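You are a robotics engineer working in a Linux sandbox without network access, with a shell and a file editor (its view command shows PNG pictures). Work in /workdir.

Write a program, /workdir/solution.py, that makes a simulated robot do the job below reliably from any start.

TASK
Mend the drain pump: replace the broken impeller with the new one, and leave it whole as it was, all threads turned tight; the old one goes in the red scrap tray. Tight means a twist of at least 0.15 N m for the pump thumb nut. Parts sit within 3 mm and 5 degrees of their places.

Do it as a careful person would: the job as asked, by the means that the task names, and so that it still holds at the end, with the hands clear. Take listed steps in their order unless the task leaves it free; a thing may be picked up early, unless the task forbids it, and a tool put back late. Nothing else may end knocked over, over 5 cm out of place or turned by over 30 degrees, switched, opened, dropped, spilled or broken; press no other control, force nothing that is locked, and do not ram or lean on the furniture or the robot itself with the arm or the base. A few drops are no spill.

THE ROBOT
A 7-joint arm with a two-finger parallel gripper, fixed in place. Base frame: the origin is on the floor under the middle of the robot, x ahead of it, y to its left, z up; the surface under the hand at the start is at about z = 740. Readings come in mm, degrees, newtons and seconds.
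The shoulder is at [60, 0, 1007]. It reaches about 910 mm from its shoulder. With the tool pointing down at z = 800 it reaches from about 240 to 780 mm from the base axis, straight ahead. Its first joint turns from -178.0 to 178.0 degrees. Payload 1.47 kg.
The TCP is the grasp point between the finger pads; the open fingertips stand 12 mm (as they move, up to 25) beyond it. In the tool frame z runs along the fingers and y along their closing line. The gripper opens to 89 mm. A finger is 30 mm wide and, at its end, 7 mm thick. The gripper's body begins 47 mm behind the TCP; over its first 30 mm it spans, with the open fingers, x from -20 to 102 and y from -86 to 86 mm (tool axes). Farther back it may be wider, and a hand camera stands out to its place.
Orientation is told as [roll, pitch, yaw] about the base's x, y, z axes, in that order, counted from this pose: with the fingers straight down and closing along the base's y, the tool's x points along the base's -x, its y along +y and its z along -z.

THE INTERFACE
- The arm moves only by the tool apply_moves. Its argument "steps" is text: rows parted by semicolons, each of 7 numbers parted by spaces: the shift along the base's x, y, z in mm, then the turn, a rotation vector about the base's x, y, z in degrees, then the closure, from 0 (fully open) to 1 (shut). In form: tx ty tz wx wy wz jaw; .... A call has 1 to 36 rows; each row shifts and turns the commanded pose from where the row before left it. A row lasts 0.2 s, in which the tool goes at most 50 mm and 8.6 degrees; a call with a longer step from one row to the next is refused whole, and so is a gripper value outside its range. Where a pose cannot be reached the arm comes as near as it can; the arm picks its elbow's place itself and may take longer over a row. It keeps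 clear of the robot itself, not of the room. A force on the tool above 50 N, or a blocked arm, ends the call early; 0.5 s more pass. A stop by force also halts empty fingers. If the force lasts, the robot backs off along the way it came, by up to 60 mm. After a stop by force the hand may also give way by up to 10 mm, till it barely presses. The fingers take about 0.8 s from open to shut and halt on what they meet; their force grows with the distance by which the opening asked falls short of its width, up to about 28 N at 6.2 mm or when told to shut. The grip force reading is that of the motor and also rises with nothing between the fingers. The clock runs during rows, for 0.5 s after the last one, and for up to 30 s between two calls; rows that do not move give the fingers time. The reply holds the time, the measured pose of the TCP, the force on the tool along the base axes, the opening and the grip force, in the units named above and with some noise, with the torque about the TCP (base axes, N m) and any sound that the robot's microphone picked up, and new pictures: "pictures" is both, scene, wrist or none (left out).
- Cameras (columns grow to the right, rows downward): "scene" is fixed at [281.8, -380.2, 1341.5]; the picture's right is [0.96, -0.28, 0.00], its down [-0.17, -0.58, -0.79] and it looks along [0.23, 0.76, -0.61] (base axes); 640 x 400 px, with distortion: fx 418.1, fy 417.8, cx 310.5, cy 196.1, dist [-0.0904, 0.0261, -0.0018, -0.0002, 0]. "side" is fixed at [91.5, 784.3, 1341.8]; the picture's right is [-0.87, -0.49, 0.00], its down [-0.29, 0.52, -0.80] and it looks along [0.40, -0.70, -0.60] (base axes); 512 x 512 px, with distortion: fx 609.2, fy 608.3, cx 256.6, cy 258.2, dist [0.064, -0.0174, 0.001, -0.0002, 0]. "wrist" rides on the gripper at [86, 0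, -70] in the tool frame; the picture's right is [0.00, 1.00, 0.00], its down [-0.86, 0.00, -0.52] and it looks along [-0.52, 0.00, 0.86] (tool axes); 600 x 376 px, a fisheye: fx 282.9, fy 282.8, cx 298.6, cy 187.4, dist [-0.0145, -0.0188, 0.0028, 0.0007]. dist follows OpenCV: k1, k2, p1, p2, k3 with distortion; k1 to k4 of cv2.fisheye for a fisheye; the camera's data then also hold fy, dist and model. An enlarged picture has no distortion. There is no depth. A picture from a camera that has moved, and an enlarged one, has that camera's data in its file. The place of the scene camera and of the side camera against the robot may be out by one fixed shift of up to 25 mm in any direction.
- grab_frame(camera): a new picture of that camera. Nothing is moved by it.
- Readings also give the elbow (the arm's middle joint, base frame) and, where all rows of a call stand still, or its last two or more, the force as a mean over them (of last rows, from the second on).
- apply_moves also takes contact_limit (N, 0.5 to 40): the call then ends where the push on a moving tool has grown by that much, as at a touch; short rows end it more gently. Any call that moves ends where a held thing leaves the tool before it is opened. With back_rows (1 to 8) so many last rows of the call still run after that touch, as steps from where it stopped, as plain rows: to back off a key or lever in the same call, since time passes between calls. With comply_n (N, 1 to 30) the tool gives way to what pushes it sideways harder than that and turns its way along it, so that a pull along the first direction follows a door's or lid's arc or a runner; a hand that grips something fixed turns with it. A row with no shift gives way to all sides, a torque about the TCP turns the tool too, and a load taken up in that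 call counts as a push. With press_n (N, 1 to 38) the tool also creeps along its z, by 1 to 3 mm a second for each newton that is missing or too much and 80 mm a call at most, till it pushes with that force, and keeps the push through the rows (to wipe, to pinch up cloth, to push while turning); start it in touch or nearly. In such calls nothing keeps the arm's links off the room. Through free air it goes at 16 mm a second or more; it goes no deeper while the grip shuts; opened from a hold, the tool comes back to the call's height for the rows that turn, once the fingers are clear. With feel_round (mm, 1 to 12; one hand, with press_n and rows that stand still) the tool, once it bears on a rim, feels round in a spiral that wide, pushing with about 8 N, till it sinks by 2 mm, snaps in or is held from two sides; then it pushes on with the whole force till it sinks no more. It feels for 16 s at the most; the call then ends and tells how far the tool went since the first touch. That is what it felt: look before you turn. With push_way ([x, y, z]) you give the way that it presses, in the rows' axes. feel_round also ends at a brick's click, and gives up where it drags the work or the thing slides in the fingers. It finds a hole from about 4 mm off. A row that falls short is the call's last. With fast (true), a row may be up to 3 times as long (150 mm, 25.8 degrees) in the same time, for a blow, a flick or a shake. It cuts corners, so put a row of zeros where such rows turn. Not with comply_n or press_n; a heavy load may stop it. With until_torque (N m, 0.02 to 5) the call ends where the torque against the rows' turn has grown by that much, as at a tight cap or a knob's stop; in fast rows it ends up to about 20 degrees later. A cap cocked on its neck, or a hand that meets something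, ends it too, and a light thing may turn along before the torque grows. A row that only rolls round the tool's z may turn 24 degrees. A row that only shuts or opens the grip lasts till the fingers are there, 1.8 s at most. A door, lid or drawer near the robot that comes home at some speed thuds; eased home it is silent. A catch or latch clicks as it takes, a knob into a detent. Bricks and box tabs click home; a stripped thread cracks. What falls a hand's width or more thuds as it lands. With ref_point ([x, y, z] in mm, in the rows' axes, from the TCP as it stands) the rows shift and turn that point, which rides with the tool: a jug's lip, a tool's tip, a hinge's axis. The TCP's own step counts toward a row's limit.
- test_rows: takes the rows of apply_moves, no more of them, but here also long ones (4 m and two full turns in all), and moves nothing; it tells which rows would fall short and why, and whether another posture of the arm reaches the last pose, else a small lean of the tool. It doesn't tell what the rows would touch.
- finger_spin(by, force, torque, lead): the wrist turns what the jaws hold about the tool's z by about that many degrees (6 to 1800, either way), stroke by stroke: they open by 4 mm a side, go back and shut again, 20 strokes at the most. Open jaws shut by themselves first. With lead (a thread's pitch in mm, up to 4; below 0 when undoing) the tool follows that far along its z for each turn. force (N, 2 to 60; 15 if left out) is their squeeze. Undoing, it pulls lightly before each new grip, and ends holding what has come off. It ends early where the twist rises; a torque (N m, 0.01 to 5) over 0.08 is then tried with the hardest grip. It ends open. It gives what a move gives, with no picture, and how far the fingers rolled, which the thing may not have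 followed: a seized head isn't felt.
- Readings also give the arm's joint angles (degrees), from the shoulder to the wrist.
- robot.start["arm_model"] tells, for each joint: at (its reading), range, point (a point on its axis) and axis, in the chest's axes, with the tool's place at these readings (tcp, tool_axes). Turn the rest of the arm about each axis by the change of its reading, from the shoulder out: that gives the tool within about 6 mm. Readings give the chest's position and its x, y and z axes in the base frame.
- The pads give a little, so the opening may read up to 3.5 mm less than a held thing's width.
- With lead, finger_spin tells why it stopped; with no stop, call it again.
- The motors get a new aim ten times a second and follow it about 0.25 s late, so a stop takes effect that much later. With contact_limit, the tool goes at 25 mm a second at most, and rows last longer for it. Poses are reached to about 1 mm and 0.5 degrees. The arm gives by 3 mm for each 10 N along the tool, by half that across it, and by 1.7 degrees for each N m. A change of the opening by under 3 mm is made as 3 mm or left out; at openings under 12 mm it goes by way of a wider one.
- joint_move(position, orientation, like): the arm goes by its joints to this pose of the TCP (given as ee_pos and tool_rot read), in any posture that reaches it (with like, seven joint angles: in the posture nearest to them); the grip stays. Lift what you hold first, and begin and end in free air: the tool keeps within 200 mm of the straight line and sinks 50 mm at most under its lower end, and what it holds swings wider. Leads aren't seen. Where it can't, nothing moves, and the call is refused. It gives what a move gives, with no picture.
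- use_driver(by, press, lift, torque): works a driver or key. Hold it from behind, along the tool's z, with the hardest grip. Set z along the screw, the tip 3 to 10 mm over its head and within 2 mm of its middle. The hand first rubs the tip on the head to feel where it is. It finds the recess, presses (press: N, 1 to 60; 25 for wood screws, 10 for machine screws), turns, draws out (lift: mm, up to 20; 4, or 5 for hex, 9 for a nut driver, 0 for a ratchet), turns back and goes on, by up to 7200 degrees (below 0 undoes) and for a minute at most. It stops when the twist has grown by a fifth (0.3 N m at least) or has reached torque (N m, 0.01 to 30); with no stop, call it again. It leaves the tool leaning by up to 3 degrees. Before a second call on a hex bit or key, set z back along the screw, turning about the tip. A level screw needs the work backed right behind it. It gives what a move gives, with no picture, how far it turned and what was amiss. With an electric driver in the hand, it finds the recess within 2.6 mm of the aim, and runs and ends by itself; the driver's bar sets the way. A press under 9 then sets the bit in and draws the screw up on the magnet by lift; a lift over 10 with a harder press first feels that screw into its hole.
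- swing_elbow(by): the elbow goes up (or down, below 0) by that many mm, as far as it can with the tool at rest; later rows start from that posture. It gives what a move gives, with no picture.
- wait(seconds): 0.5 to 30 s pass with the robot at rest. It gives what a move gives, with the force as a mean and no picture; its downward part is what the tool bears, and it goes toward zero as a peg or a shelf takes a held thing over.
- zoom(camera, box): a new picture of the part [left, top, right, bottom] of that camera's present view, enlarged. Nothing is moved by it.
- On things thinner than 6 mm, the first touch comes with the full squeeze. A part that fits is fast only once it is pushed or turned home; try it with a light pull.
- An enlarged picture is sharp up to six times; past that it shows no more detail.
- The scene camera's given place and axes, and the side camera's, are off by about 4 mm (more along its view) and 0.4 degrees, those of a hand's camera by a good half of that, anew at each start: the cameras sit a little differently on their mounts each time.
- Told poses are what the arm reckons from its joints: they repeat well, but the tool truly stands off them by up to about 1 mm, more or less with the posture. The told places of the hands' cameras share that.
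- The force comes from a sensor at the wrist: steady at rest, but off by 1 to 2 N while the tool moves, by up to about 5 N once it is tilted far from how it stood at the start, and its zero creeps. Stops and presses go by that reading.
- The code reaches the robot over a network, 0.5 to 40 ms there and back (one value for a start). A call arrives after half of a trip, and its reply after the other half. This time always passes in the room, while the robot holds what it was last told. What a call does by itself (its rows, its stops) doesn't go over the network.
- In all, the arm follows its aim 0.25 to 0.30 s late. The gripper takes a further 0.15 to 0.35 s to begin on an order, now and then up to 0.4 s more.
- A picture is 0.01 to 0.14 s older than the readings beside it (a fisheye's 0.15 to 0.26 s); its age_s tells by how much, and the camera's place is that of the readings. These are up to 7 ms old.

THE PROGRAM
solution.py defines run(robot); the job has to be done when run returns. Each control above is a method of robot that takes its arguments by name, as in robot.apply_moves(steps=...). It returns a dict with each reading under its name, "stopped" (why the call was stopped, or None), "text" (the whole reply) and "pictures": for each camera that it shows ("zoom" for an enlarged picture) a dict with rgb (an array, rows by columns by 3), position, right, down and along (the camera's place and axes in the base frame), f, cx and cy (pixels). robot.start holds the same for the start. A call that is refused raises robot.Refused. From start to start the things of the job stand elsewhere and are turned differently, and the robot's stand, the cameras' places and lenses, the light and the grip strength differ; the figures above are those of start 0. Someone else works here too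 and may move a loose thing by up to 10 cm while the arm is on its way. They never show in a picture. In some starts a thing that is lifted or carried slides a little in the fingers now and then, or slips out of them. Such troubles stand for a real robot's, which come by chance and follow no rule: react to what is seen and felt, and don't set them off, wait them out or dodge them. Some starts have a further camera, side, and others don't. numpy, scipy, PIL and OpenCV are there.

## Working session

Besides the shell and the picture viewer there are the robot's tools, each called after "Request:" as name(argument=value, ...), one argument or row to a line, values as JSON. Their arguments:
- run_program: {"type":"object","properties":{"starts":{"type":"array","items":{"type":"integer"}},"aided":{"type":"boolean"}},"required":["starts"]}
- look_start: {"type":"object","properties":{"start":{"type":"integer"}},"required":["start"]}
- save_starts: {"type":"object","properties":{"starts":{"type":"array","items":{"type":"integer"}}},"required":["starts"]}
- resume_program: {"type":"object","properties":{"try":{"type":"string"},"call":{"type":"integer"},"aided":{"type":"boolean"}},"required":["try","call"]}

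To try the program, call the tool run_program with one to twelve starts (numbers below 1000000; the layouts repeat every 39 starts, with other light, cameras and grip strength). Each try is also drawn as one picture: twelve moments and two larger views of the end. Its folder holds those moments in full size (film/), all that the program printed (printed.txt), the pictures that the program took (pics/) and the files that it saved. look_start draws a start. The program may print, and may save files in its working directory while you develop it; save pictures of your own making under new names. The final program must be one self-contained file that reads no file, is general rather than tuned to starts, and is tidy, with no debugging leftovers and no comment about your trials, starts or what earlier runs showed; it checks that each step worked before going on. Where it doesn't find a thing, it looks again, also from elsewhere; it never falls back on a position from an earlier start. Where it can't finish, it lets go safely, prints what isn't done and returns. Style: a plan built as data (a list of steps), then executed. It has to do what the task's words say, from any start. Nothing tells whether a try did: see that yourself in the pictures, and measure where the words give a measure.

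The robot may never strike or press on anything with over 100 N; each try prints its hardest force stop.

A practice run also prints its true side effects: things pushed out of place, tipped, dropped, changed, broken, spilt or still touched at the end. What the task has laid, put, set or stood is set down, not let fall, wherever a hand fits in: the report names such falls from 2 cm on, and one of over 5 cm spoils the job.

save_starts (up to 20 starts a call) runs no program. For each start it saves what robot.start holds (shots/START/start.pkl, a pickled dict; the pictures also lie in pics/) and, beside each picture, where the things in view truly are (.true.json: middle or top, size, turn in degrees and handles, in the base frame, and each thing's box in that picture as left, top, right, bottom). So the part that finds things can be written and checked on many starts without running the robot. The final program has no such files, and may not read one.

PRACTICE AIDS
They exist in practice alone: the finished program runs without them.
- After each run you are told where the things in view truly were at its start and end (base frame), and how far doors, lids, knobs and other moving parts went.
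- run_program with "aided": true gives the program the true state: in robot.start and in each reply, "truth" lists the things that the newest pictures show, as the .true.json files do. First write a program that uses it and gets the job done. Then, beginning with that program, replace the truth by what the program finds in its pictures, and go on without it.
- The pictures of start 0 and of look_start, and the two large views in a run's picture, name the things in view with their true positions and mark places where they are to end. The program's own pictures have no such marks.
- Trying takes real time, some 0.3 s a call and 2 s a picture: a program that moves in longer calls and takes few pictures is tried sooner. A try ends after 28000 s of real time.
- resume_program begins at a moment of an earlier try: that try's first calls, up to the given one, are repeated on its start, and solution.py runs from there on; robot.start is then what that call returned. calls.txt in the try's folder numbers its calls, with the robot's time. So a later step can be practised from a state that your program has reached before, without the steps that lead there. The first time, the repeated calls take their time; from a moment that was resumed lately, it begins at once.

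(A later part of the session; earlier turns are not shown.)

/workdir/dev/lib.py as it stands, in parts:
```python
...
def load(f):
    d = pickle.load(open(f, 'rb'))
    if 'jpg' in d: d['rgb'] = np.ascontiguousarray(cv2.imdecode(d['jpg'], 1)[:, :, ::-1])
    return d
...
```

```bash
cd /workdir && cat src/b_solids.py src/c_parts.py src/d_vision.py; cat dev/build.sh dev/hooks.py dev/stats.py dev/tail.py dev/brief.py dev/lib.py
```

```text
# ---------------------------------------------------------------- solid models

def outline(discs, spacing):
    """Evenly spaced points, with their normals, round the convex hull of discs (x, y, radius)."""
    angles = np.radians(np.arange(0, 360, 7.5 if discs[0][2] > 1 else 90))
    ring = np.stack([np.cos(angles), np.sin(angles)], 1)
    cloud = np.vstack([[x, y] + radius * ring for x, y, radius in discs]).astype(np.float32)
    corners = cv2.convexHull(cloud)[:, 0].astype(float)
    sides = np.roll(corners, -1, 0) - corners
    sizes = np.linalg.norm(sides, axis=1)
    normals = np.stack([sides[:, 1], -sides[:, 0]], 1) / sizes[:, None]
    ends = np.cumsum(sizes)
    count = max(20, int(ends[-1] / spacing))
    along = (np.arange(count) + 0.5) * ends[-1] / count
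    side = np.searchsorted(ends, along)
    points = corners[side] + sides[side] * (1 - (ends[side] - along) / sizes[side])[:, None]
    return points, normals[side], np.column_stack([normals, (normals * corners).sum(1)])


def at_height(points, z):
    return np.column_stack([points, np.broadcast_to(z, len(points))])


class Prism:
    """The convex hull of some discs, extruded along the z of its own pose, with round holes.

    edges names the edges that show in a picture: top, foot and sides."""

    def __init__(self, discs, low, high, holes=(), edges='top sides', spacing=2.0, pose=None):
        self.low, self.high, self.holes, self.edges = low, high, holes, edges
        self.pose = np.eye(4) if pose is None else pose
        self.rim, self.normals, walls = outline(discs, spacing)
        self.planes = np.vstack([np.insert(walls, 2, 0, 1), [0, 0, 1, high], [0, 0, -1, -low]])
        loops = [(self.rim, self.normals, z) for z, name in ((high, 'top'), (low, 'foot')) if name in edges]
        loops += [(*outline([hole], spacing)[:2], high) for hole in holes if 'top' in edges]
        self.points = np.vstack([np.zeros((0, 3))] + [at_height(p, z) for p, _, z in loops])
        self.ways = np.vstack([np.zeros((0, 3))] + [at_height(n[:, ::-1] * [-1, 1], 0) for _, n, _ in loops])

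    def edge_points(self, eye):
        """Points on the edges, and the way that each edge runs, as seen from the eye."""
        points, ways = [self.points], [self.ways]
        if 'sides' in self.edges:
            facing = ((moved(inverse(self.pose), eye)[:2] - self.rim) * self.normals).sum(1) > 0
            heights = np.arange(self.low + 1, self.high - 0.5, 2.0)
            for i in np.flatnonzero(facing != np.roll(facing, 1)):
                points.append(at_height(np.tile((self.rim[i] + self.rim[i - 1]) / 2, (len(heights), 1)), heights))
                ways.append(np.tile([0.0, 0.0, 1.0], (len(heights), 1)))
        return moved(self.pose, np.vstack(points)), np.vstack(ways) @ self.pose[:3, :3].T

    def distance(self, points):
        """At least how far each point lies outside the prism."""
        return (moved(inverse(self.pose), points) @ self.planes[:, :3].T - self.planes[:, 3]).max(1)

    def hides(self, points, eye, margin):
        """Which of the points are hidden from the eye by this prism, grown by the margin."""
        back = inverse(self.pose)
        points = moved(back, points)
        rays = moved(back, eye) - points
        room = self.planes[:, 3] + margin - points @ self.planes[:, :3].T
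        rate = rays @ self.planes[:, :3].T
        share = room / np.where(np.abs(rate) < 1e-9, 1e-9, rate)
        enter = np.where(rate <= -1e-9, share, 0).max(1).clip(0)
        leave = np.where(rate > -1e-9, share, 1).min(1)
        hidden = enter < leave
        for x, y, radius in self.holes:
            ends = [points[:, :2] + rays[:, :2] * t[:, None] - [x, y] for t in (enter, leave)]
            hidden &= np.maximum(*[np.linalg.norm(end, axis=1) for end in ends]) > radius - margin
        return hidden


def block(x0, x1, y0, y1, low, high, corner=0.3, **more):
    discs = [(x, y, corner) for x in (x0 + corner, x1 - corner) for y in (y0 + corner, y1 - corner)]
    return Prism(discs, low, high, **more)


def rod(radius, low, high, x=0.0, y=0.0, **more):
    return Prism([(x, y, radius)], low, high, **more)


def diamond(middle, end):
    return [(0, 0, middle), (STUD_X, 0, end), (-STUD_X, 0, end)]


def placed(solids, pose):
    """Copies of the solids, carried to a pose."""
    copies = [copy(solid) for solid in solids]
    for solid in copies:
        solid.pose = pose @ solid.pose
    return copies


def cloud(solids, pose):
    """Points round the tops of the solids."""
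    return moved(pose, np.vstack([moved(solid.pose, at_height(solid.rim, solid.high)) for solid in solids]))


# ---------------------------------------------------------------- the pump's parts and the hand
# Each part's origin is at the middle of its foot. The pump's x runs along its studs, its outlet points to -y.

STUD_X, STUD_TOP, SHAFT_TOP, PUMP_TOP = 50.0, 115.0, 80.0, 128.0
THREAD_LENGTH, THREAD_PITCH = 6.0, 1.0
SCRAP_TRAY, PARTS_TRAY, TRAY_FLOOR = 130.0, 240.0, 4.0
OUTLET_AXIS = frame((0, 0, 12.5), lean=(90, 0))

STUD = rod(3, 88, STUD_TOP - 1, spacing=1)
MOTOR = [
    block(-84.6, 84.6, -54.5, 54.5, 0, 6.3, edges='top', spacing=4),
    block(-33, 33, -30.2, 30.2, 6, 45.2, corner=2, edges='top', spacing=4),
    block(-23, 23, 30.2, 51.3, 6, 40.4, corner=3, edges='top', spacing=3),
    Prism(diamond(34, 12), 54.6, 62, edges='top'),
    rod(21.9, 62, 66.1, edges='top'),
    rod(3, 66, SHAFT_TOP - 1, spacing=1),
    *[rod(6.5, 62, 88, x=x, spacing=1.5) for x in (-STUD_X, STUD_X)],
    *placed([STUD], frame((-STUD_X, 0, 0))), *placed([STUD], frame((STUD_X, 0, 0))),
]
RED_BLOCK = np.array([[(x, y, 40) for x in range(-18, 19, 6)] for y in (40, 44, 48)], float)
HOUSING = [
    rod(29.15, 0, 32, holes=[(0, 0, 23.96)], edges='top foot sides'),
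    *[Prism([(x, 0, 9.1), (0.68 * x, 0, 9.1)], 26, 32, holes=[(x, 0, 3.43)], edges='top', spacing=1.2)
      for x in (-STUD_X, STUD_X)],
    rod(9.5, 27, 48, pose=OUTLET_AXIS, edges='sides'),
    rod(9.8, 48, 54, pose=OUTLET_AXIS, edges='top'),
]
COVER = [
    Prism(diamond(29.15, 10.08), 0, 6, holes=[(x, 0, 3.44) for x in (-STUD_X, STUD_X)], edges='top foot'),
    rod(12, 6, 27, edges=''),
    rod(13.2, 27, 29, edges=''),
    rod(11.95, 29, 34.1, holes=[(0, 0, 8.93)], edges='top', spacing=1.5),
]
NUT = [
    rod(7, 0, 9, edges=''),
    rod(11.53, 9, 21, holes=[(0, 0, 3.28)], edges='top sides', spacing=1.5),
]


def impeller(vanes):
    return [
        rod(20, 0, 3.5, edges='top foot'),
        rod(7.5, 3.5, 22.15, spacing=1.2),
        *[block(6, 19.4, -0.95, 0.95, 3.5, 13.3, edges='top', spacing=1.2, pose=frame(yaw=yaw)) for yaw in vanes],
    ]


def finger_reach(opening):
    """How far the fingertips stand beyond the TCP."""
    return float(np.interp(opening, [0, 18, 27, 36, 44, 62, 89], [24.5, 25.2, 24.9, 24.4, 23.7, 20.7, 12.0]))


def fingers(opening):
    """The fingers and their links in the hand's frame, whose z points up the tool and whose -x is the camera's side."""
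    gap, tip = opening / 2, -finger_reach(opening)
    solids = [block(-15, 15, gap, gap + 8, tip, 47, edges='foot'),
              block(-13, 13, gap + 8, gap + 16, tip + 16, 47, edges='foot'),
              block(-18, 18, gap + 6, gap + 32, tip + 38, 47, edges='foot'),
              block(-18, 18, gap + 6, 86, tip + 52, 60, edges='foot')]
    return solids + placed(solids, frame(yaw=180))


CAMERA_BRACKET = block(-46, 20, -45, 45, 51, 55)
HAND_BODY = block(-102, 20, -86, 86, 47, 300, corner=10)


# ---------------------------------------------------------------- pictures and model fitting

def lookup(image, pixels):
    """Bilinear samples of the image at an array of pixels with at least two leading axes."""
    flat = pixels.reshape(pixels.shape[0], -1, 2).astype(np.float32)
    values = cv2.remap(image, flat[..., 0], flat[..., 1], cv2.INTER_LINEAR)
    return values.reshape(pixels.shape[:-1] + image.shape[2:])


def slopes_of(rgb):
    """The colour gradients along columns and rows, as a share of the brightness there."""
    smooth = cv2.GaussianBlur(rgb.astype(np.float32), (0, 0), 1.0)
    level = cv2.GaussianBlur(smooth.mean(2), (0, 0), 4.0)[..., None] + 40
    return [cv2.Sobel(smooth, cv2.CV_32F, *way) / 8 / level for way in ((1, 0), (0, 1))]


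def contrast(dx, dy, normals):
    """How clearly the gradients show an edge with the given normal, from 0 to 1."""
    nx, ny = normals[..., :1], normals[..., 1:2]
    rise = (np.linalg.norm(dx * nx + dy * ny, axis=-1) - np.linalg.norm(dx * ny - dy * nx, axis=-1)).clip(0)
    return (rise / (rise + 0.02)).astype(np.float32)


class View:
    """A picture of the hand camera. mount corrects the camera's told pose; screens are solids in the way."""

    def __init__(self, picture, mount, screens=()):
        self.lens, self.rgb, self.mount, self.screens = picture, picture['rgb'], mount, list(screens)
        axes = np.column_stack([picture['right'], picture['down'], picture['along']])
        self.told = frame(picture['position'])
        self.told[:3, :3] = Rotation.from_matrix(axes).as_matrix()
        self.slopes = slopes_of(self.rgb)

    def camera(self, change=0):
        return nudged(self.told, self.mount + change)

    def project(self, points, change=0):
        local = moved(inverse(self.camera(change)), points)
        spread, depth = np.maximum(np.hypot(local[..., 0], local[..., 1]), 1e-9), local[..., 2]
        if self.lens.get('model') == 'fisheye':
            angle = np.arctan2(spread, depth)
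            scale = angle * np.polyval([*self.lens['dist'][::-1], 1], angle ** 2) / spread
        else:
            scale = 1 / np.maximum(depth, 1e-3)
        focus = [self.lens['f'], self.lens.get('fy', self.lens['f'])]
        return local[..., :2] * scale[..., None] * focus + [self.lens['cx'], self.lens['cy']]

    def shows(self, points):
        """Which points lie inside the picture and are not screened."""
        pixels, eye = self.project(points), self.camera()[:3, 3]
        seen = ((pixels > 3) & (pixels < np.array(self.rgb.shape[1::-1]) - 4)).all(-1)
        for solid in self.screens:
            seen[seen] = ~solid.hides(points[seen], eye, 0.5)
        return seen

    def colours_at(self, cells):
        """The colours at a grid of points, and which of them the picture shows from well above."""
        eye = self.camera()[:3, 3]
        steep = np.linalg.norm(cells[..., :2] - eye[:2], axis=-1) < 1.5 * (eye[2] - cells[..., 2])
        steep[steep] = self.shows(cells[steep])
        return lookup(self.rgb, self.project(cells)).astype(np.float32), steep

    def edges_of(self, solids, pose):
        """The model's visible edge points, their normals in the picture and the mm that a pixel spans there."""
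        eye = moved(inverse(pose), self.camera()[:3, 3])
        found = [solid.edge_points(eye) for solid in solids]
        points, ways = (np.vstack(column) for column in zip(*found))
        owner = np.repeat(np.arange(len(solids)), [len(p) for p, _ in found])
        seen = self.shows(moved(pose, points))
        for i, solid in enumerate(solids):
            for chosen, margin in ((seen & (owner == i), -0.15), (seen & (owner != i), 0.3)):
                seen[chosen] = ~solid.hides(points[chosen], eye, margin)
        points, ways = points[seen], ways[seen]
        pixels = self.project(moved(pose, points))
        run = self.project(moved(pose, points + 0.1 * ways)) - pixels
        normals = run[:, ::-1] * [1, -1] / np.maximum(np.linalg.norm(run, axis=1), 1e-9)[:, None]
        across = np.cross(ways, points - eye)
        across /= np.linalg.norm(across, axis=1)[:, None]
        shift = self.project(moved(pose, points + across)) - pixels
        return points, normals, 1 / np.abs((shift * normals).sum(1)).clip(0.05)

    def match(self, pixels, normals, grain, reach):
        """For each model edge point the best picture edge within reach: its offset in pixels and its contrast."""
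        count = int(np.clip(2 * reach / np.median(grain), 4, 40))
        steps = np.linspace(-2, 2, 2 * count + 1)
        offsets = steps * (reach / grain)[:, None]
        line = pixels[:, None] + offsets[..., None] * normals[:, None]
        aside = (normals[:, ::-1] * [1.5, -1.5])[:, None]
        profile = np.mean([contrast(*(lookup(slope, line + k * aside) for slope in self.slopes), normals[:, None])
                           for k in (-1, 0, 1)], 0)
        left, middle, right = profile[:, :-2], profile[:, 1:-1], profile[:, 2:]
        merit = np.where((middle >= left) & (middle > right), middle * np.exp(-steps[1:-1] ** 2 / 2), 0)
        rows, best = np.arange(len(pixels)), merit.argmax(1)
        left, middle, right = left[rows, best], middle[rows, best], right[rows, best]
        between = 0.5 * (left - right) / np.minimum(left - 2 * middle + right, -1e-9)
        offset = offsets[rows, best + 1] + between.clip(-0.5, 0.5) * (offsets[:, 1] - offsets[:, 0])
        return offset, np.where(merit[rows, best] > 0, middle, 0)


@dataclass
class Fit:
    pose: np.ndarray
    score: float
    mount_change: np.ndarray


def fit(views, solids, pose, freedom, reaches=(2.5, 1.5, 1.0, 0.6, 0.4, 0.4), mount_freedom=(0,) * 6):
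    """Refine a pose till the model's edges lie on the pictures' edges.

    freedom is how far the pose may be off along and about its own axes, mount_freedom the same for the camera.
    The score is the share of the visible edge points that the pictures confirm."""
    spread = np.array([*freedom, *mount_freedom], float)
    free, change, score = np.flatnonzero(spread), np.zeros(12), 0.0
    for reach in reaches:
        slopes, errors, clarity, grains = [], [], [], []
        now = nudged(pose, change[:6])
        for view in views:
            points, normals, grain = view.edges_of(solids, now)
            if len(points) < 8:
                continue
            pixels = view.project(moved(now, points), change[6:])
            offset, strength = view.match(pixels, normals, grain, max(reach, np.median(grain)))
            trials = [change + 0.01 * np.eye(12)[i] for i in free]
            shifts = [view.project(moved(nudged(pose, t[:6]), points), t[6:]) - pixels for t in trials]
            slopes.append(np.stack([(s * normals).sum(1) * grain / 0.01 for s in shifts], 1))
            errors.append(offset * grain)
            clarity.append(strength)
            grains.append(grain)
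        if not errors:
            return Fit(pose, 0.0, change[6:])
        slopes, errors, clarity, grains = (np.concatenate(column) for column in (slopes, errors, clarity, grains))
        step, prior = np.zeros(len(free)), 1 / spread[free] ** 2
        for _ in range(4):
            weights = clarity / (1 + ((errors - slopes @ step) / (0.7 * grains.clip(reach))) ** 2) ** 2
            step = np.linalg.solve(slopes.T * weights @ slopes + np.diag(prior),
                                   slopes.T * weights @ errors - prior * change[free])
        change[free] += step
        score = float(np.mean((np.abs(errors - slopes @ step) < 0.8 * grains.clip(0.55)) * (clarity / 0.4).clip(0, 1)))
    return Fit(nudged(pose, change[:6]), score, change[6:])


def sweep(view, solids, pose, span, yaws, keep=4):
    """The poses on a grid of shifts and turns about the given one at which the picture shows most of the edges."""
    step = max(1.0, span / 10)
    ticks = np.arange(-span, span + step / 2, step)
    shifts = at_height(np.stack(np.meshgrid(ticks, ticks), -1).reshape(-1, 2), 0) @ pose[:3, :3].T
    maps, scores = None, np.zeros((len(yaws), len(shifts)))
    for i, yaw in enumerate(yaws):
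        turned = pose @ frame(yaw=yaw)
        points, normals, grain = view.edges_of(solids, turned)
        if len(points) < 8:
            continue
        if maps is None:
            size = 2 * int(0.7 * step / np.median(grain)) + 3
            maps = [contrast(*view.slopes, heading(22.5 * k)) for k in range(8)]
            maps = [cv2.blur(cv2.dilate(m, np.ones((size, size), np.uint8)), (size, size)) for m in maps]
        bins = np.round(np.degrees(np.arctan2(normals[:, 1], normals[:, 0])) / 22.5).astype(int) % 8
        pixels = view.project(moved(turned, points)[:, None] + shifts)
        scores[i] = sum(lookup(maps[k], pixels[bins == k]).sum(0) for k in set(bins)) / len(points)
    scores = scores.reshape(len(yaws), len(ticks), len(ticks))
    peaks = np.where(scores == ndimage.maximum_filter(scores, 3), scores, 0).reshape(len(yaws), -1)
    best = np.unravel_index(np.argsort(-peaks, axis=None)[:keep], peaks.shape)
    return [frame(shifts[k]) @ pose @ frame(yaw=yaws[i]) for i, k in zip(*best)]


def search(view, solids, pose, span, yaws, freedom):
    """The best fit of the model within a span and some turns of the given pose."""
    starts = sweep(view, solids, pose, span, yaws)
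    if span > 20:
        starts = [sweep(view, solids, start, span / 7, np.arange(-6, 7, 2), keep=1)[0] for start in starts]
    return max((fit([view], solids, start, freedom) for start in [pose, *starts]), key=lambda found: found.score)


#!/bin/bash
cd /workdir; cat src/*.py > solution.py
[ "$1" = final ] || cat dev/hooks.py $1 >> solution.py
python3 -m py_compile solution.py && wc -l solution.py


# ======== development hooks (not part of the final program)
import pickle as _pk, json as _js, time as _tm, traceback as _tb
_n = [0]; _truth = {}; _log = open('log.txt', 'w')
def note(*a): print(*a, file=_log); _log.flush()
class _Spy:
    def __init__(s, r): s._r = r; s.start = r.start; s.Refused = r.Refused; s.last = r.start; s._keep(r.start)
    def _keep(s, rep):
        for t in rep.get('truth') or []:
            if 'centre' in t and 'nut' not in t['name']: _truth[t['name']] = t
    def __getattr__(s, name):
        def call(**kw):
            rep = getattr(s._r, name)(**kw); s._keep(rep)
            if name in ('grab_frame', 'zoom'):
                for cam, pic in rep['pictures'].items():
                    d = {k: v for k, v in pic.items() if k != 'rgb'}
                    d.update(jpg=cv2.imencode('.jpg', pic['rgb'][:, :, ::-1], [1, 97, cv2.IMWRITE_JPEG_SAMPLING_FACTOR, cv2.IMWRITE_JPEG_SAMPLING_FACTOR_444])[1], ee_pos=s.last['ee_pos'], tool_rot=s.last['tool_rot'], opening=s.last['opening'], truth=rep.get('truth'), mount=_arm[0].mount if _arm else np.zeros(6))
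                    _pk.dump(d, open('v%03d.pkl' % _n[0], 'wb')); note('  PIC v%03d' % _n[0], cam, ' '.join('%s(%d,%d,%d y%d t%d)' % (t['name'].replace('pump ', '').replace('thumb ', '')[:3], *t['centre'], t['yaw'], t['tilt']) for t in rep.get('truth') or [] if 'centre' in t and ('pump' in t['name'] or 'impeller' in t['name']))); _n[0] += 1
            else:
                s.last = rep
                extra = [l for l in rep['text'].split('\n') if not l.startswith(('time', 'ee_pos', 'tool_rot', 'contact_f', 'wrist_t', 'opening', 'finger_f', 'joint', 'elbow', 'chest', 'mean force'))]
                R = np.array([r.split() for r in kw['steps'].split(';')], float) if 'steps' in kw else None
                what = '%dx %s j%.2f' % (len(R), np.round(R[:, :6].sum(0), 1).tolist(), R[-1, 6]) if R is not None else name
                note('  t%.1f' % rep['time'], what, {k: v for k, v in kw.items() if k != 'steps'} or '', '->', rep['ee_pos'], rep['tool_rot'], 'F', rep.get('mean force', rep['contact_force']), 'T', rep['wrist_torque'], 'op', rep['opening'], 'j', [round(x) for x in rep['joint angles']], [e[:60] for e in extra] or '')
            return rep
        return call
_arm = []
_init = Arm.__init__
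def _spy_init(s, robot): _init(s, robot); _arm.append(s)
Arm.__init__ = _spy_init
_run = run
def run(robot):
    try: _run(_Spy(robot))
    except Exception: print(_tb.format_exc()[-900:])
    finally: _js.dump(_truth, open('truth.json', 'w')); _log.close()
def _wrap_fit():
    global search
    real = search
    def search(view, solids, pose, *a):
        r = real(view, solids, pose, *a); y, l = yaw_and_lean(r.pose)
        note('    search n=%d' % len(solids), np.round(r.pose[:3, 3], 2), round(y, 2), np.round(l, 2), 'score %.2f' % r.score); return r
_wrap_fit()
def _trace(name):
    real = getattr(Job, name)
    def f(s, *a, **k):
        note('#', name, [getattr(x, 'name', x) for x in a if isinstance(x, (str, Part))])
        r = real(s, *a, **k)
        if name in ('measure_pump', 'measure_stud', 'calibrate', 'find_pump'): note('    PUMP', np.round(s.pump[:3, 3], 2), round(yaw_of(s.pump), 2), r, np.round(s.arm.mount, 2) if name == 'calibrate' else '')
        if name in ('measure_grip', 'pick'): y, l = yaw_and_lean(s.grip); note('    GRIP', np.round(s.grip[:3, 3], 2), round(y, 2), np.round(l, 2), r)
        if name in ('set_on', 'set_down'): note('    ->', name, r)
        return r
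    setattr(Job, name, f); return real, f
_map = dict(_trace(n) for n in 'find_pump calibrate measure_pump measure_stud refind_pump look_near measure_grip pick lift_off set_down scrap set_on unscrew screw_down tighten take_off throw_out put_on release survey'.split())
PLAN = [(t, _map.get(f, f), *a) for t, f, *a in PLAN]
np.set_printoptions(suppress=True)
_cb = fit
def fit(views, solids, pose, *a):
    r = _cb(views, solids, pose, *a)
    import sys
    if sys._getframe(1).f_code.co_name not in ('<genexpr>', 'search'): note('    fit n=%d views=%d' % (len(solids), len(views)), np.round(r.pose[:3, 3], 2), round(yaw_of(r.pose), 2), 'score %.2f' % r.score)
    return r
import sys,re,glob,numpy as np
for d in sorted(glob.glob('runs/'+sys.argv[1]+'_*')):
    L=open(d+'/log.txt').read().split('\n'); out=[]; part=''; g0=None; F=0; ff=[]; last=''; stage=''
    for i,l in enumerate(L):
        if l.startswith('# pick'): part=l[9:-2].replace(' impeller','').replace(' nut','')
        if l.startswith('# ') and l.split()[1] in('pick','lift_off','set_down','set_on','scrap','unscrew','screw_down','tighten'): stage=l.split()[1]
        m=re.match(r'\s+GRIP \[(.*?)\] (\S+) \[(.*?)\] (\w+)',l)
        if m:
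            g=np.array([*m[1].split(),m[2],*m[3].split()],float)
            if m[4]=='None': g0=g
            elif m[4]=='False': out.append('%s:GRIPFAIL'%part)
            else:
                e=g-g0; e[3]=(e[3]+180)%360-180
                if np.abs(e[:3]).max()>2 or np.abs(e[4:]).max()>2.5: out.append('%s:slide%s'%(part,np.round(e,0).astype(int).tolist()))
                g0=g
        if 'held thing' in l or re.search(r'j1.00.*op [01]\.\d',l): out.append('%s:DROP(%s z%s%s L%d)'%(part,stage,re.search(r'-> \[.*?, .*?, (\d+)',l)[1],' thud' if 'thud' in l else '',i))
        if 'feel_round' in l: out.append(part+':feel')
        if 'heard: snap' in l or 'heard: pop' in l: out.append(('snap' if 'snap' in l else 'pop')+re.search(r'F \[.*?, .*?, (-?\d+)',last)[1])
        elif 'heard' in l and 'held thing' not in l: out.append('HEARD'+l[l.index('heard'):][5:14]+'L%d'%i)
        if l.startswith('# refind'): out.append('REFIND')
        if l.startswith('# survey') and i>30: out.append('SURVEY')
        if 'PUMP' in l and 'False' in l: out.append('PUMPFAIL')
        if '-> set_on False' in l: out.append(part+':SETFAIL')
        if '-> set_down False' in l: out.append(part+':DOWNFAIL')
        if 'finger_spin' in l: out.append('T' if 'rose to' in l else 't?')
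        if l.startswith('  t'): last=l
    print(d[5:],' '.join(out).replace(', ',','))
import sys,re
L=open('runs/'+sys.argv[1]+'/log.txt').read().split('\n')
a=int(sys.argv[2]); b=int(sys.argv[3]) if len(sys.argv)>3 else None
for l in L[a:b]:
    l=re.sub(r" T \[.*?\]","",l)
    l=l.replace(', ',' ').replace("{'contact_limit': ","cl").replace("the force on the tool changed by as much","touch")
    l=re.sub(r'-?0\.0(?=[ \]])','0',l)
    print(l[:int(sys.argv[4]) if len(sys.argv)>4 else 200])
import sys,re
L=open(sys.argv[1]+'/log.txt').read().split('\n')
a=sys.argv[2]; b=sys.argv[3] if len(sys.argv)>3 else 'zzzz'
nth=int(sys.argv[4]) if len(sys.argv)>4 else 1
on=False
for l in L:
    if not on and a in l:
        nth-=1
        if nth==0: on=True; print(l[:200]); continue
    if on:
        if b in l: break
        l=re.sub(r"j \[[-0-9, ]*, (-?\d+), [-0-9]+, [-0-9]+, [-0-9]+, (-?\d+)\]",r"j\1/\2",l)
        l=l.replace(', ',' ').replace('-0.0','0').replace('0.0 ','0 ').replace("{'contact_limit': ","cl").replace("the force on the tool changed by as much","touch")
        print(l[:190])
import pickle, numpy as np, cv2, sys, glob, json, os, time
for f in sorted(glob.glob('/workdir/src/*.py')): exec(compile(open(f).read(), f, 'exec'))
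def load(f):
    d = pickle.load(open(f, 'rb'))
    if 'jpg' in d: d['rgb'] = np.ascontiguousarray(cv2.imdecode(d['jpg'], 1)[:, :, ::-1])
    return d
def hand_of(d):
    h = frame(d['ee_pos']); h[:3, :3] = Rotation.from_euler('xyz', d['tool_rot'], degrees=True).as_matrix(); return h
def view(f, mount=None):
    d = load(f)
    return View(d, d.get('mount', np.zeros(6)) if mount is None else mount, placed([*fingers(d['opening']), CAMERA_BRACKET], hand_of(d)))
def bgr(v): return np.ascontiguousarray(v.rgb[:, :, ::-1])
def draw(view, solids, pose, im=None, scale=1., col=(0,255,0), reach=0.5):
    if im is None: im=cv2.resize(bgr(view),None,fx=scale,fy=scale,interpolation=cv2.INTER_CUBIC)
    pts,n,g=view.edges_of(solids,pose)
    if len(pts)<1: return im
    px=view.project(moved(pose,pts)); off,st=view.match(px,n,g,reach)
    for p,o,s,gg in zip(px,off,st,g):
        ok=abs(o*gg)<0.45 and s>0.2
        cv2.circle(im,tuple(np.round(((p+.5)*scale-.5)*16).astype(int)),16,col if ok else (255,0,255),-1,cv2.LINE_AA,4)
    return im
def label(im, t): cv2.putText(im, t, (4, 14), 0, .45, (0, 255, 255), 1); return im
def sheet(ims,cols,out='/workdir/view/a.jpg',size=None):
    if size: ims=[cv2.resize(i,None,fx=size/max(i.shape[:2]),fy=size/max(i.shape[:2]),interpolation=cv2.INTER_AREA) for i in ims]
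    H=max(i.shape[0] for i in ims); W=max(i.shape[1] for i in ims)
    ims=[cv2.copyMakeBorder(i,0,H-i.shape[0],0,W-i.shape[1],0) for i in ims]
    while len(ims)%cols: ims.append(np.zeros_like(ims[0]))
    cv2.imwrite(out,np.vstack([np.hstack(ims[i:i+cols]) for i in range(0,len(ims),cols)]),[1,90])
```

```bash
cd /workdir && ls runs | tail -20; python3 dev/stats.py 024; ls runs/024_*48* | head -5; cat runs/024_*48*/printed.txt | tail -20
```

```text
018_start40
019_start40
019_start42
019_start44
020_start42
021_start40
022_start40
023_start40
024_start39
024_start41
024_start43
024_start45
024_start46
024_start47
024_start48
024_start49
024_start50
024_start51
024_start62
024_start70
024_start39 second:DROP(lift_off z891 L260) SURVEY SURVEY SURVEY
024_start41 pop-8 snap22 T T
024_start43 pop-8 snap27 T T
024_start45 pop-6
024_start46 pop-7 new:feel snap27 t? t? T T
024_start47 pop-6 new:DROP(set_down z916 thud L404) SURVEY
024_start48 
024_start49 pop-10 new:slide[1,1,-3,0,0,1] snap18 first:feel T T
024_start50 pop-8 snap16 first:feel T T
024_start51 pop-7 snap17 T T
024_start62 pop-8 snap18 first:feel second:feel T T
024_start70 pop-6
calls.txt
film
film.png
log.txt
pics
Stopped: there is no room to put the housing down. Not done: take the housing off; put the old impeller in the scrap tray; press the new impeller on; put the housing on; put the cover on; put the first nut on; screw the first nut down; put the second nut on; screw the second nut down; tighten the first nut; tighten the second nut.
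```

```bash
cd /workdir && python3 dev/tail.py 024_start48 -22; ls runs/024_start48; ls runs/024_start48/pics | head -3
```

```text
# release ['cover']
  t369.7 1x [0 0 0 0 0 0] j0.52  -> [559.5 -210.2 773.0] [0.1 0.1 -94.1] F [-0.07 -0.37 -0.26] op 42.8 j [-29 30 6 112 -5 39 -106] 
  t371.5 6x [0 0 26.0 0 0 0] j0.52 cl8.0} -> [558.4 -209.8 798.8] [0.1 0.1 -94.1] F [0 -0.2 -0.2] op 42.8 j [-29 26 7 111 -4 42 -106] 
    -> set_down True
# take_off ['housing']
# pick ['housing']
  t372.9 1x [0 0 0 0 0 0] j0.17  -> [558.4 -209.8 798.6] [0.1 0.1 -94.1] F [0.01 -0.26 -0.35] op 73.6 j [-29 26 7 111 -4 42 -106] 
  t374.2 3x [0 0 109.0 0 0 0] j0.17  -> [558.7 -209.6 907.9] [0.1 0.1 -94.1] F [0 -0.3 -0.1] op 73.6 j [-30 17 8 106 -2 58 -107] 
  t377.1 11x [85.4 408.1 0 -0.1 0 -73.0] j0.17  -> [644.2 198.5 907.3] [0.2 -0.2 -167.5] F [-0.2 -0.1 -0.2] op 73.6 j [12 32 10 83 -6 66 10] 
  t378.5 4x [0 0 -40.5 0 0 0] j0.17  -> [644.3 197.9 866.9] [0.1 -0.2 -167.5] F [0.16 -0.47 -0.36] op 73.6 j [12 34 9 86 -6 60 10] 
# measure_pump []
  PIC v019 zoom mot(644,199,797 y-124 t0) hou(633,206,818 y-124 t0) cov(560,-210,757 y-94 t0) new(645,493,755 y96 t0) nut(499,246,750 y-32 t0) nut(486,163,750 y-31 t0) bro(644,199,819 y-124 t0)
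    fit n=10 views=1 [643.03 197.44 739.85] -124.46 score 0.73
    PUMP [643.03 197.44 739.85] -124.46 True 
  t379.6 2x [-0.6 -0.6 -6.1 0 0 -0.1] j0.17  -> [644.0 197.4 860.6] [0.1 -0.1 -167.5] F [0 -0.3 -0.2] op 73.6 j [12 35 9 87 -6 59 10] 
  t381.6 7x [-0.2 0 -19.8 0 0 0] j0.17 cl5.0} -> [643.8 197.6 840.8] [0.2 -0.2 -167.5] F [0.2 -0.4 -0.1] op 73.6 j [12 36 9 88 -7 57 10] 
  t383.5 1x [0 0 0 0 0 0] j1.00  -> [643.9 197.7 841.6] [0.1 0 -167.4] F [0.01 -0.39 0.09] op 58.0 j [12 36 9 88 -6 56 10] 
  t384.7 3x [0 0 0 0 0 0] j1.00  -> [643.9 197.7 841.6] [0.1 0 -167.4] F [-0.01 -0.42 0.13] op 58.0 j [12 36 9 88 -6 56 10] 
    GRIP [  0.91   0.   -39.75] 42.94 [-0.1 -0. ] None
# lift_off ['housing']
  t387.5 11x [0.7 0.2 31.5 0 -0.1 0.1] j1.00 cl10.0} -> [645.1 198.0 873.5] [0.1 0 -167.5] F [0 -0.4 -0.7] op 58.0 j [12 34 9 86 -6 61 10] 

calls.txt
film
film.png
log.txt
pics
printed.txt
solution.py
truth.json
v000.pkl
v001.pkl
v002.pkl
v003.pkl
v004.pkl
v005.pkl
v006.pkl
v007.pkl
v008.pkl
v009.pkl
v010.pkl
v011.pkl
v012.pkl
v013.pkl
v014.pkl
v015.pkl
v016.pkl
v017.pkl
v018.pkl
v019.pkl
000_scene.json
000_scene.png
000_side.json
```

View /workdir/runs/024_start48/film.png

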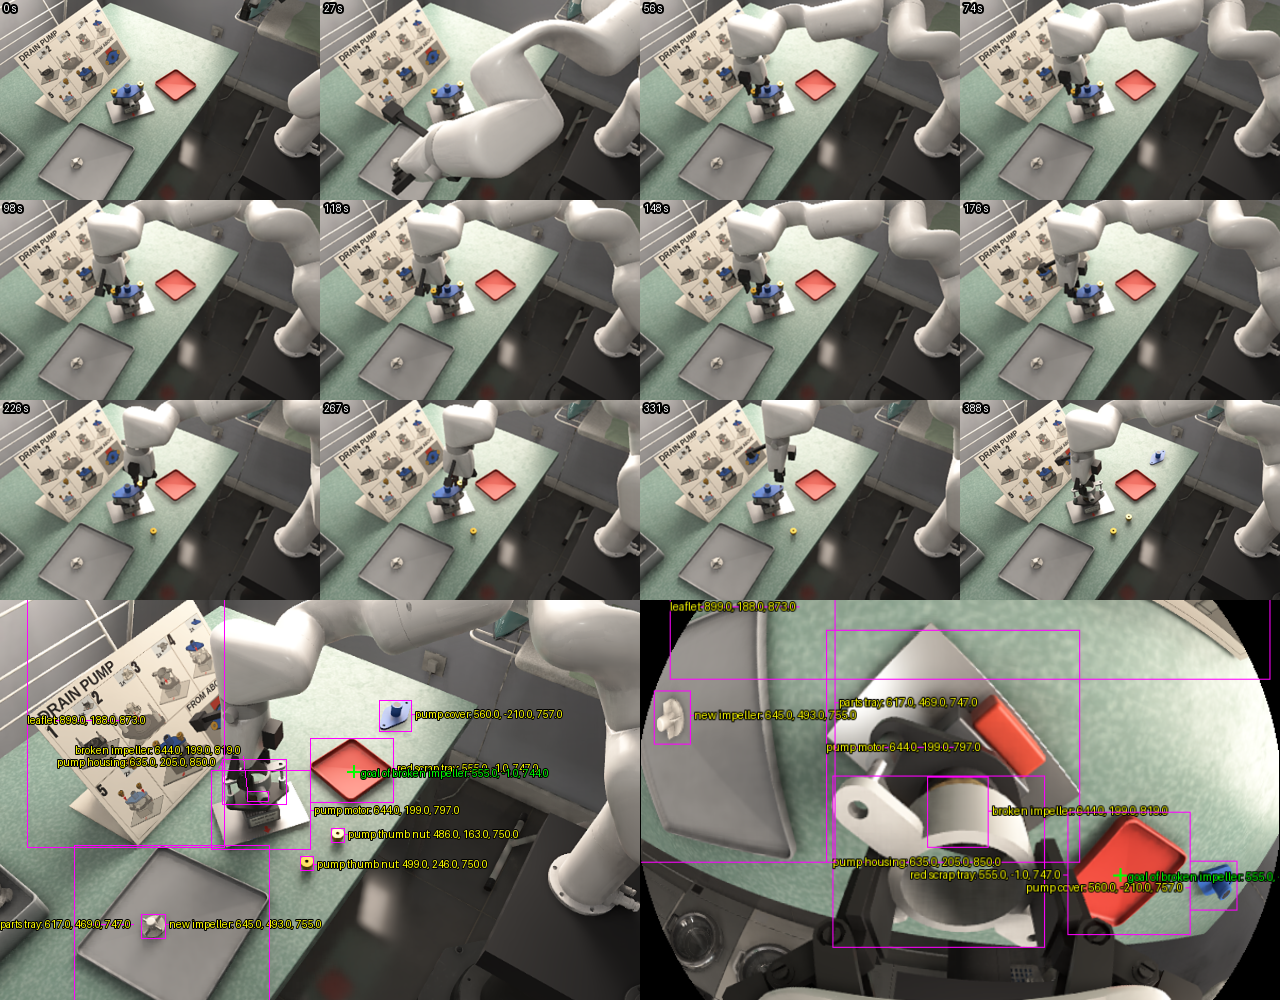

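```bash
cd /workdir && cat > dev/moves.py <<'E'
import sys,glob,pickle,numpy as np
for d in sorted(glob.glob('runs/'+sys.argv[1]+'_*')):
    last={}; out=[]
    for f in sorted(glob.glob(d+'/v*.pkl')):
        p=pickle.load(open(f,'rb'))
        for t in p.get('truth') or []:
            if 'centre' not in t or 'nut' in t['name']: continue
            c=np.array(t['centre'],float); n=t['name']
            held=np.linalg.norm((c-p['ee_pos'])[:2])<45 and np.linalg.norm(c-p['ee_pos'])<50 
            if n in last and not held and not last[n][1] and np.linalg.norm(c-last[n][0])>8: out.append('%s %s:%s->%s t%d'%(f[-8:-4],n,last[n][0].astype(int).tolist(),c.astype(int).tolist(),t['tilt']))
            last[n]=c,held
    print(d[5:],out)
E
python3 dev/moves.py 024; python3 dev/moves.py 019; python3 dev/tail.py 024_start47 393 412 210; python3 dev/tail.py 024_start39 255 263
```

```text
024_start39 []
024_start41 []
024_start43 []
024_start45 []
024_start46 []
024_start47 ['v026 new impeller:[677, 563, 755]->[775, 646, 752] t180']
024_start48 []
024_start49 []
024_start50 []
024_start51 ['v036 pump cover:[642, -90, 757]->[697, -12, 757] t0']
024_start62 []
024_start70 []
019_start40 []
019_start42 []
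019_start44 []
  t454.2 5x [-7.2 -7.0 -100.2 -1.1 1.3 0] j0.65  -> [676.3 558.3 808.3] [0.1 32.1 -137.8] F [-0.29 -0.24 -0.23] op 31.1 j [38 71 9 45 -12 33 5] 
  PIC v025 zoom mot(693,252,797 y-111 t0) hou(522,-134,756 y-111 t0) cov(498,102,757 y-111 t0) new(677,563,755 y-112 t0) nut(570,306,750 y158 t0) nut(545,198,750 y150 t0) bro(658,28,755 y180 t0)
    search n=6 [678.24 562.43 744.63] -21.81 [-0.  0.] score 1.00
    fit n=6 views=2 [679.81 561.77 746.  ] -21.85 score 0.79
  t455.5 2x [-1.4 0.9 -6.0 0 0 0.1] j0.65  -> [674.9 559.1 802.7] [0.1 32.1 -137.8] F [-0.3 -0.2 0] op 31.1 j [38 71 8 45 -12 32 5] 
  t457.2 6x [0.1 0.1 -15.2 0 0 0] j0.65 cl5.0} -> [674.5 558.9 787.8] [0.1 32.1 -137.8] F [-0.2 -0.3 0.1] op 31.1 j [39 73 8 44 -12 31 5] 
  t458.6 1x [0 0 0 0 0 0] j1.00  -> [674.6 558.9 787.9] [0.1 32.1 -137.8] F [-0.23 -0.31 0.15] op 14.3 j [39 73 8 44 -12 31 5] 
  t459.7 3x [0 0 0 0 0 0] j1.00  -> [674.6 558.9 787.9] [0.1 32.1 -137.8] F [-0.18 -0.33 0.24] op 14.3 j [39 73 8 44 -12 31 5] 
    GRIP [ 18.7    0.   -39.34] 116.02 [ -0.09 -32.1 ] None
# set_down []
  t461.0 4x [0 0 128.7 0 0 0] j1.00  -> [674.7 558.8 916.0] [0 32.0 -137.8] F [-0.7 -0.4 -0.1] op 13.2 j [39 63 9 41 -11 44 4] 
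  t462.0 9x [-193.3 -292.1 0 0 -0.1 -9.9] j1.00  -> [669.6 551.5 916.5] [-0.1 31.9 -137.9] F [-0.2 -0.3 0] op 0 j [38 59 10 49 -11 41 4] ['heard: thud' 'stopped in row 1: the held thing left the tool; the comma
# release ['new impeller']
  t463.4 1x [0 0 0 0 0 0] j0.65  -> [669.7 551.4 916.6] [-0.1 31.9 -137.9] F [-0.2 -0.33 -0.03] op 30.8 j [38 59 10 49 -11 41 4] 
  t465.2 6x [0 0 26.0 0 0 0] j0.65 cl8.0} -> [669.3 551.8 942.1] [-0.1 31.9 -137.9] F [-0.4 -0.5 -0.2] op 30.8 j [38 58 10 46 -10 45 4] 
# pick ['new impeller']
# look_near ['new impeller']
  t466.5 3x [3.7 3.3 -32.4 -2.0 2.1 0] j0.65  -> [673.2 554.2 909.8] [0 29.0 -137.9] F [-0.12 -0.41 -0.16] op 30.8 j [39 67 9 34 -10 51 3] 
  PIC v026 zoom mot(693,252,797 y-111 t0) hou(522,-134,756 y-111 t0) cov(498,102,757 y-111 t0) new(775,646,752 y114 t180) nut(570,306,750 y158 t0) nut(545,198,750 y150 t0) bro(658,28,755 y180 t0)
  t331.8 7x [0.1 -0.3 -20 0.1 0.1 0] j0.55 cl5.0} -> [557.1 199.5 878.1] [0.1 0.3 164.2] F [-0.1 0 0.2] op 39.7 j [8 18 15 109 -6 53 42] 
  t333.1 1x [0 0 0 0 0 0] j1.00  -> [557.2 198.4 878.1] [0.1 -0.2 164.2] F [-0.71 -1.06 0.68] op 23.6 j [8 18 15 109 -6 53 42] 
  t334.3 3x [0 0 0 0 0 0] j1.00  -> [557.2 198.4 878.1] [0.1 -0.2 164.2] F [-1.42 -1.92 1.02] op 23.6 j [8 18 15 109 -6 53 42] 
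    GRIP [ -0.89   0.   -31.84] 149.82 [-0.1  0.2] None
# lift_off ['second nut']
  t336.2 5x [-0.6 -0.2 12.9 0 0.3 0.1] j1.00 cl10.0} -> [557.4 199.6 891.2] [0 -0.1 164.3] F [0 0.4 0.9] op 0 j [8 18 15 108 -5 55 41] ['stopped in row 5: the held thing left the tool; the commande']
# release ['second nut']
  t337.5 1x [0 0 0 0 0 0] j0.55  -> [557.3 199.6 891.1] [0 -0.1 164.3] F [0.17 0.26 0.39] op 40 j [8 18 15 108 -5 55 41] 
```

```bash
cd /workdir && grep -l "held thing" runs/*/log.txt; for r in $(grep -l "held thing" runs/*/log.txt | grep -v 024); do echo $r; grep -B2 "held thing" $r | head -4 | sed -e 's/ T \[[^]]*\]//; s/ j \[[^]]*\]//; s/, / /g' | cut -c1-190; done; echo; for d in runs/*; do [ -f $d/v005.pkl ] && echo -n "${d#runs/} "; done
```

```text
runs/017_start40/log.txt
runs/019_start44/log.txt
runs/024_start39/log.txt
runs/024_start47/log.txt
runs/017_start40/log.txt
# survey []
  t431.4 4x [0.0 0.0 127.6 0.0 0.0 0.0] j1.00  -> [685.8 146.6 916.6] [-0.1 1.0 -26.4] F [0.3 0.1 -0.2] op 14.1 
  t435.1 22x [-235.8 -226.6 173.4 18.4 -15.4 -152.0] j1.00  -> [497.6 -33.5 1055.7] [6.0 10.2 -148.7] F [0.1 -0.2 0.0] op 0.0 ['heard: thud' 'stopped in row 17: the held thing left the tool;
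runs/019_start44/log.txt
    GRIP [ -1.12   0.   -38.79] -179.9 [-0.   0.2] None
# set_on ['new impeller']
  t459.8 4x [0.0 0.0 133.4 0.0 0.0 0.0] j1.00  -> [402.9 550.2 915.7] [0.0 0.2 -126.3] F [-0.4 -0.1 -0.4] op 0.0 ['stopped in row 4: the held thing left the tool; the commande']

016_start39 016_start41 016_start45 016_start47 016_start62 016_start70 017_start40 019_start40 019_start42 019_start44 021_start40 022_start40 023_start40 024_start39 024_start41 024_start43 024_start45 024_start46 024_start47 024_start48 024_start49 024_start50 024_start51 024_start62 024_start70 
```

```bash
cd /workdir && python3 dev/tail.py 024_start70 -32 | cut -c1-170
```

```text
  t446.7 16x [-0.9 -0.1 -31.5 1.9 -0.3 -2.0] j1.00 cl3.5} -> [454.3 88.0 784.2] [-1.8 40.4 -170.1] F [0.7 0.4 1.3] op 14.5 j [109 -23 -106 151 -153 20 133] ['stopped in r
# release ['new impeller']
  t448.3 1x [0 0 0 0 0 0] j0.65  -> [454.3 88.0 784.2] [-1.8 40.4 -170.6] F [0.83 0.42 0.81] op 31.3 j [109 -22 -106 151 -152 20 133] 
  t450.1 6x [0 0 26.0 0 0 0] j0.65 cl8.0} -> [454.1 88.0 809.6] [-1.8 40.4 -170.5] F [1.2 0.3 0.5] op 31.3 j [98 -17 -94 151 -150 14 135] 
    -> set_down True
# pick ['new impeller']
# look_near ['new impeller']
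  t451.8 6x [8.1 1.4 99.9 -7.2 27.6 1.9] j0.65  -> [461.7 89.4 909.7] [-0.1 12.2 -167.5] F [-0.45 0.3 1.0] op 31.3 j [75 33 -85 117 -134 -56 137] 
  PIC v027 zoom mot(533,390,797 y-69 t0) hou(691,-9,756 y-69 t0) cov(522,-5,757 y-68 t0) new(461,90,751 y75 t0) nut(474,233,750 y179 t0) nut(462,174,750 y-65 t0) bro(582,
    search n=6 [462.88  89.56 741.61] -14.94 [-0.  0.] score 0.80
  t453.3 1x [0 0 0 0 0 0] j0.65  -> [461.7 89.3 909.8] [-0.1 12.2 -167.5] F [-0.1 0.09 0.43] op 31.3 j [75 33 -85 117 -134 -56 137] 
  t454.2 swing_elbow {'by': 12} -> [461.8 89.3 909.8] [-0.1 12.2 -167.5] F [-0.1 0.1 0.5] op 31.3 j [74 29 -81 116 -139 -53 141] 
  t455.2 swing_elbow {'by': 12} -> [461.8 89.3 909.8] [-0.1 12.2 -167.5] F [0 0.4 0.5] op 31.3 j [72 25 -76 115 -144 -51 146] 
  t456.2 swing_elbow {'by': 12} -> [461.8 89.4 909.8] [-0.1 12.2 -167.5] F [0 0.2 0.3] op 31.3 j [68 20 -68 114 -151 -49 153] 
  t457.3 swing_elbow {'by': 12} -> [461.8 89.4 909.9] [-0.1 12.2 -167.5] F [0.1 0.2 0.2] op 31.3 j [52 14 -47 113 -164 -46 165] 
  t458.2 swing_elbow {'by': 12} -> [461.8 89.4 909.8] [0 12.2 -167.5] F [0.1 0.1 0.1] op 31.3 j [53 14 -47 113 -164 -46 165] 
  t459.5 4x [0.8 0.1 -1.9 0.2 12.4 -27.3] j0.65  -> [463.2 89.5 908.5] [-0.3 0.1 164.9] F [-0.8 0.3 0.7] op 31.3 j [58 36 -67 102 -144 -67 175] 
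  t461.1 5x [0 0 -106.3 0 0 0] j0.65  -> [462.6 89.4 801.9] [-0.1 -0.2 164.9] F [-0.15 0.38 -0.56] op 31.3 j [57 49 -66 110 -127 -59 162] 
  PIC v028 zoom mot(533,390,797 y-69 t0) hou(691,-9,756 y-69 t0) cov(522,-5,757 y-68 t0) new(461,90,751 y75 t0) nut(474,233,750 y179 t0) nut(462,174,750 y-65 t0) bro(582,
    search n=6 [462.65  89.47 740.09] -15.01 [-0.  0.] score 0.98
    fit n=6 views=2 [462.45  89.51 739.86] -15.0 score 0.89
  t462.5 2x [-0.4 0 -7.8 0 0 0] j0.65  -> [462.6 89.6 794.2] [-0.1 -0.2 164.9] F [-0.5 0 0.3] op 31.3 j [57 49 -65 110 -126 -58 161] 
  t464.2 6x [0 0 -15.4 0 0 0] j0.65 cl5.0} -> [462.3 89.4 778.6] [0 -0.2 165.0] F [-0.2 0.3 0.5] op 31.3 j [56 50 -64 111 -125 -57 160] 
  t465.6 1x [0 0 0 0 0 0] j1.00  -> [462.2 89.4 778.9] [0.3 0.2 164.9] F [-0.45 0.06 0.78] op 14.8 j [56 50 -64 111 -125 -56 160] 
  t466.8 3x [0 0 0 0 0 0] j1.00  -> [462.2 89.4 778.9] [0.3 0.2 165.0] F [-0.5 -0.13 1.01] op 14.8 j [56 50 -64 111 -125 -56 160] 
    GRIP [ -0.08   0.   -39.04] 180 [-0.3 -0.2] None
# set_on ['new impeller']
  t468.3 4x [0 0 138.1 0 0 0] j1.00  -> [462.4 89.3 917.0] [0.3 0.2 165.0] F [-0.2 0.3 0.1] op 14.8 j [63 43 -78 103 -136 -72 168] 
  t470.9 8x [70.8 299.9 0 -0.3 -0.3 36.5] j1.00  -> [511.9 303.8 915.7] [-0.1 0.6 -168.9] F [-0.4 0.3 0.3] op 14.8 j [56 69 -79 51 -113 -95 175] ['out of reach approached
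  t471.9 3x [21.3 85.6 1.0 -0.5 0.3 10.4] j1.00  -> [512.0 307.2 914.8] [-0.1 0.6 -168.2] F [-0.3 0.2 0.2] op 14.8 j [56 70 -79 49 -112 -95 176] ['out of reach approached
  t472.6 3x [21.2 82.2 1.9 -0.5 0.3 9.7] j1.00  -> [512.2 310 914.7] [-0.3 1.1 -167.7] F [-0.2 0.4 0.2] op 14.8 j [56 69 -79 49 -112 -94 175] ['out of reach approached as
```

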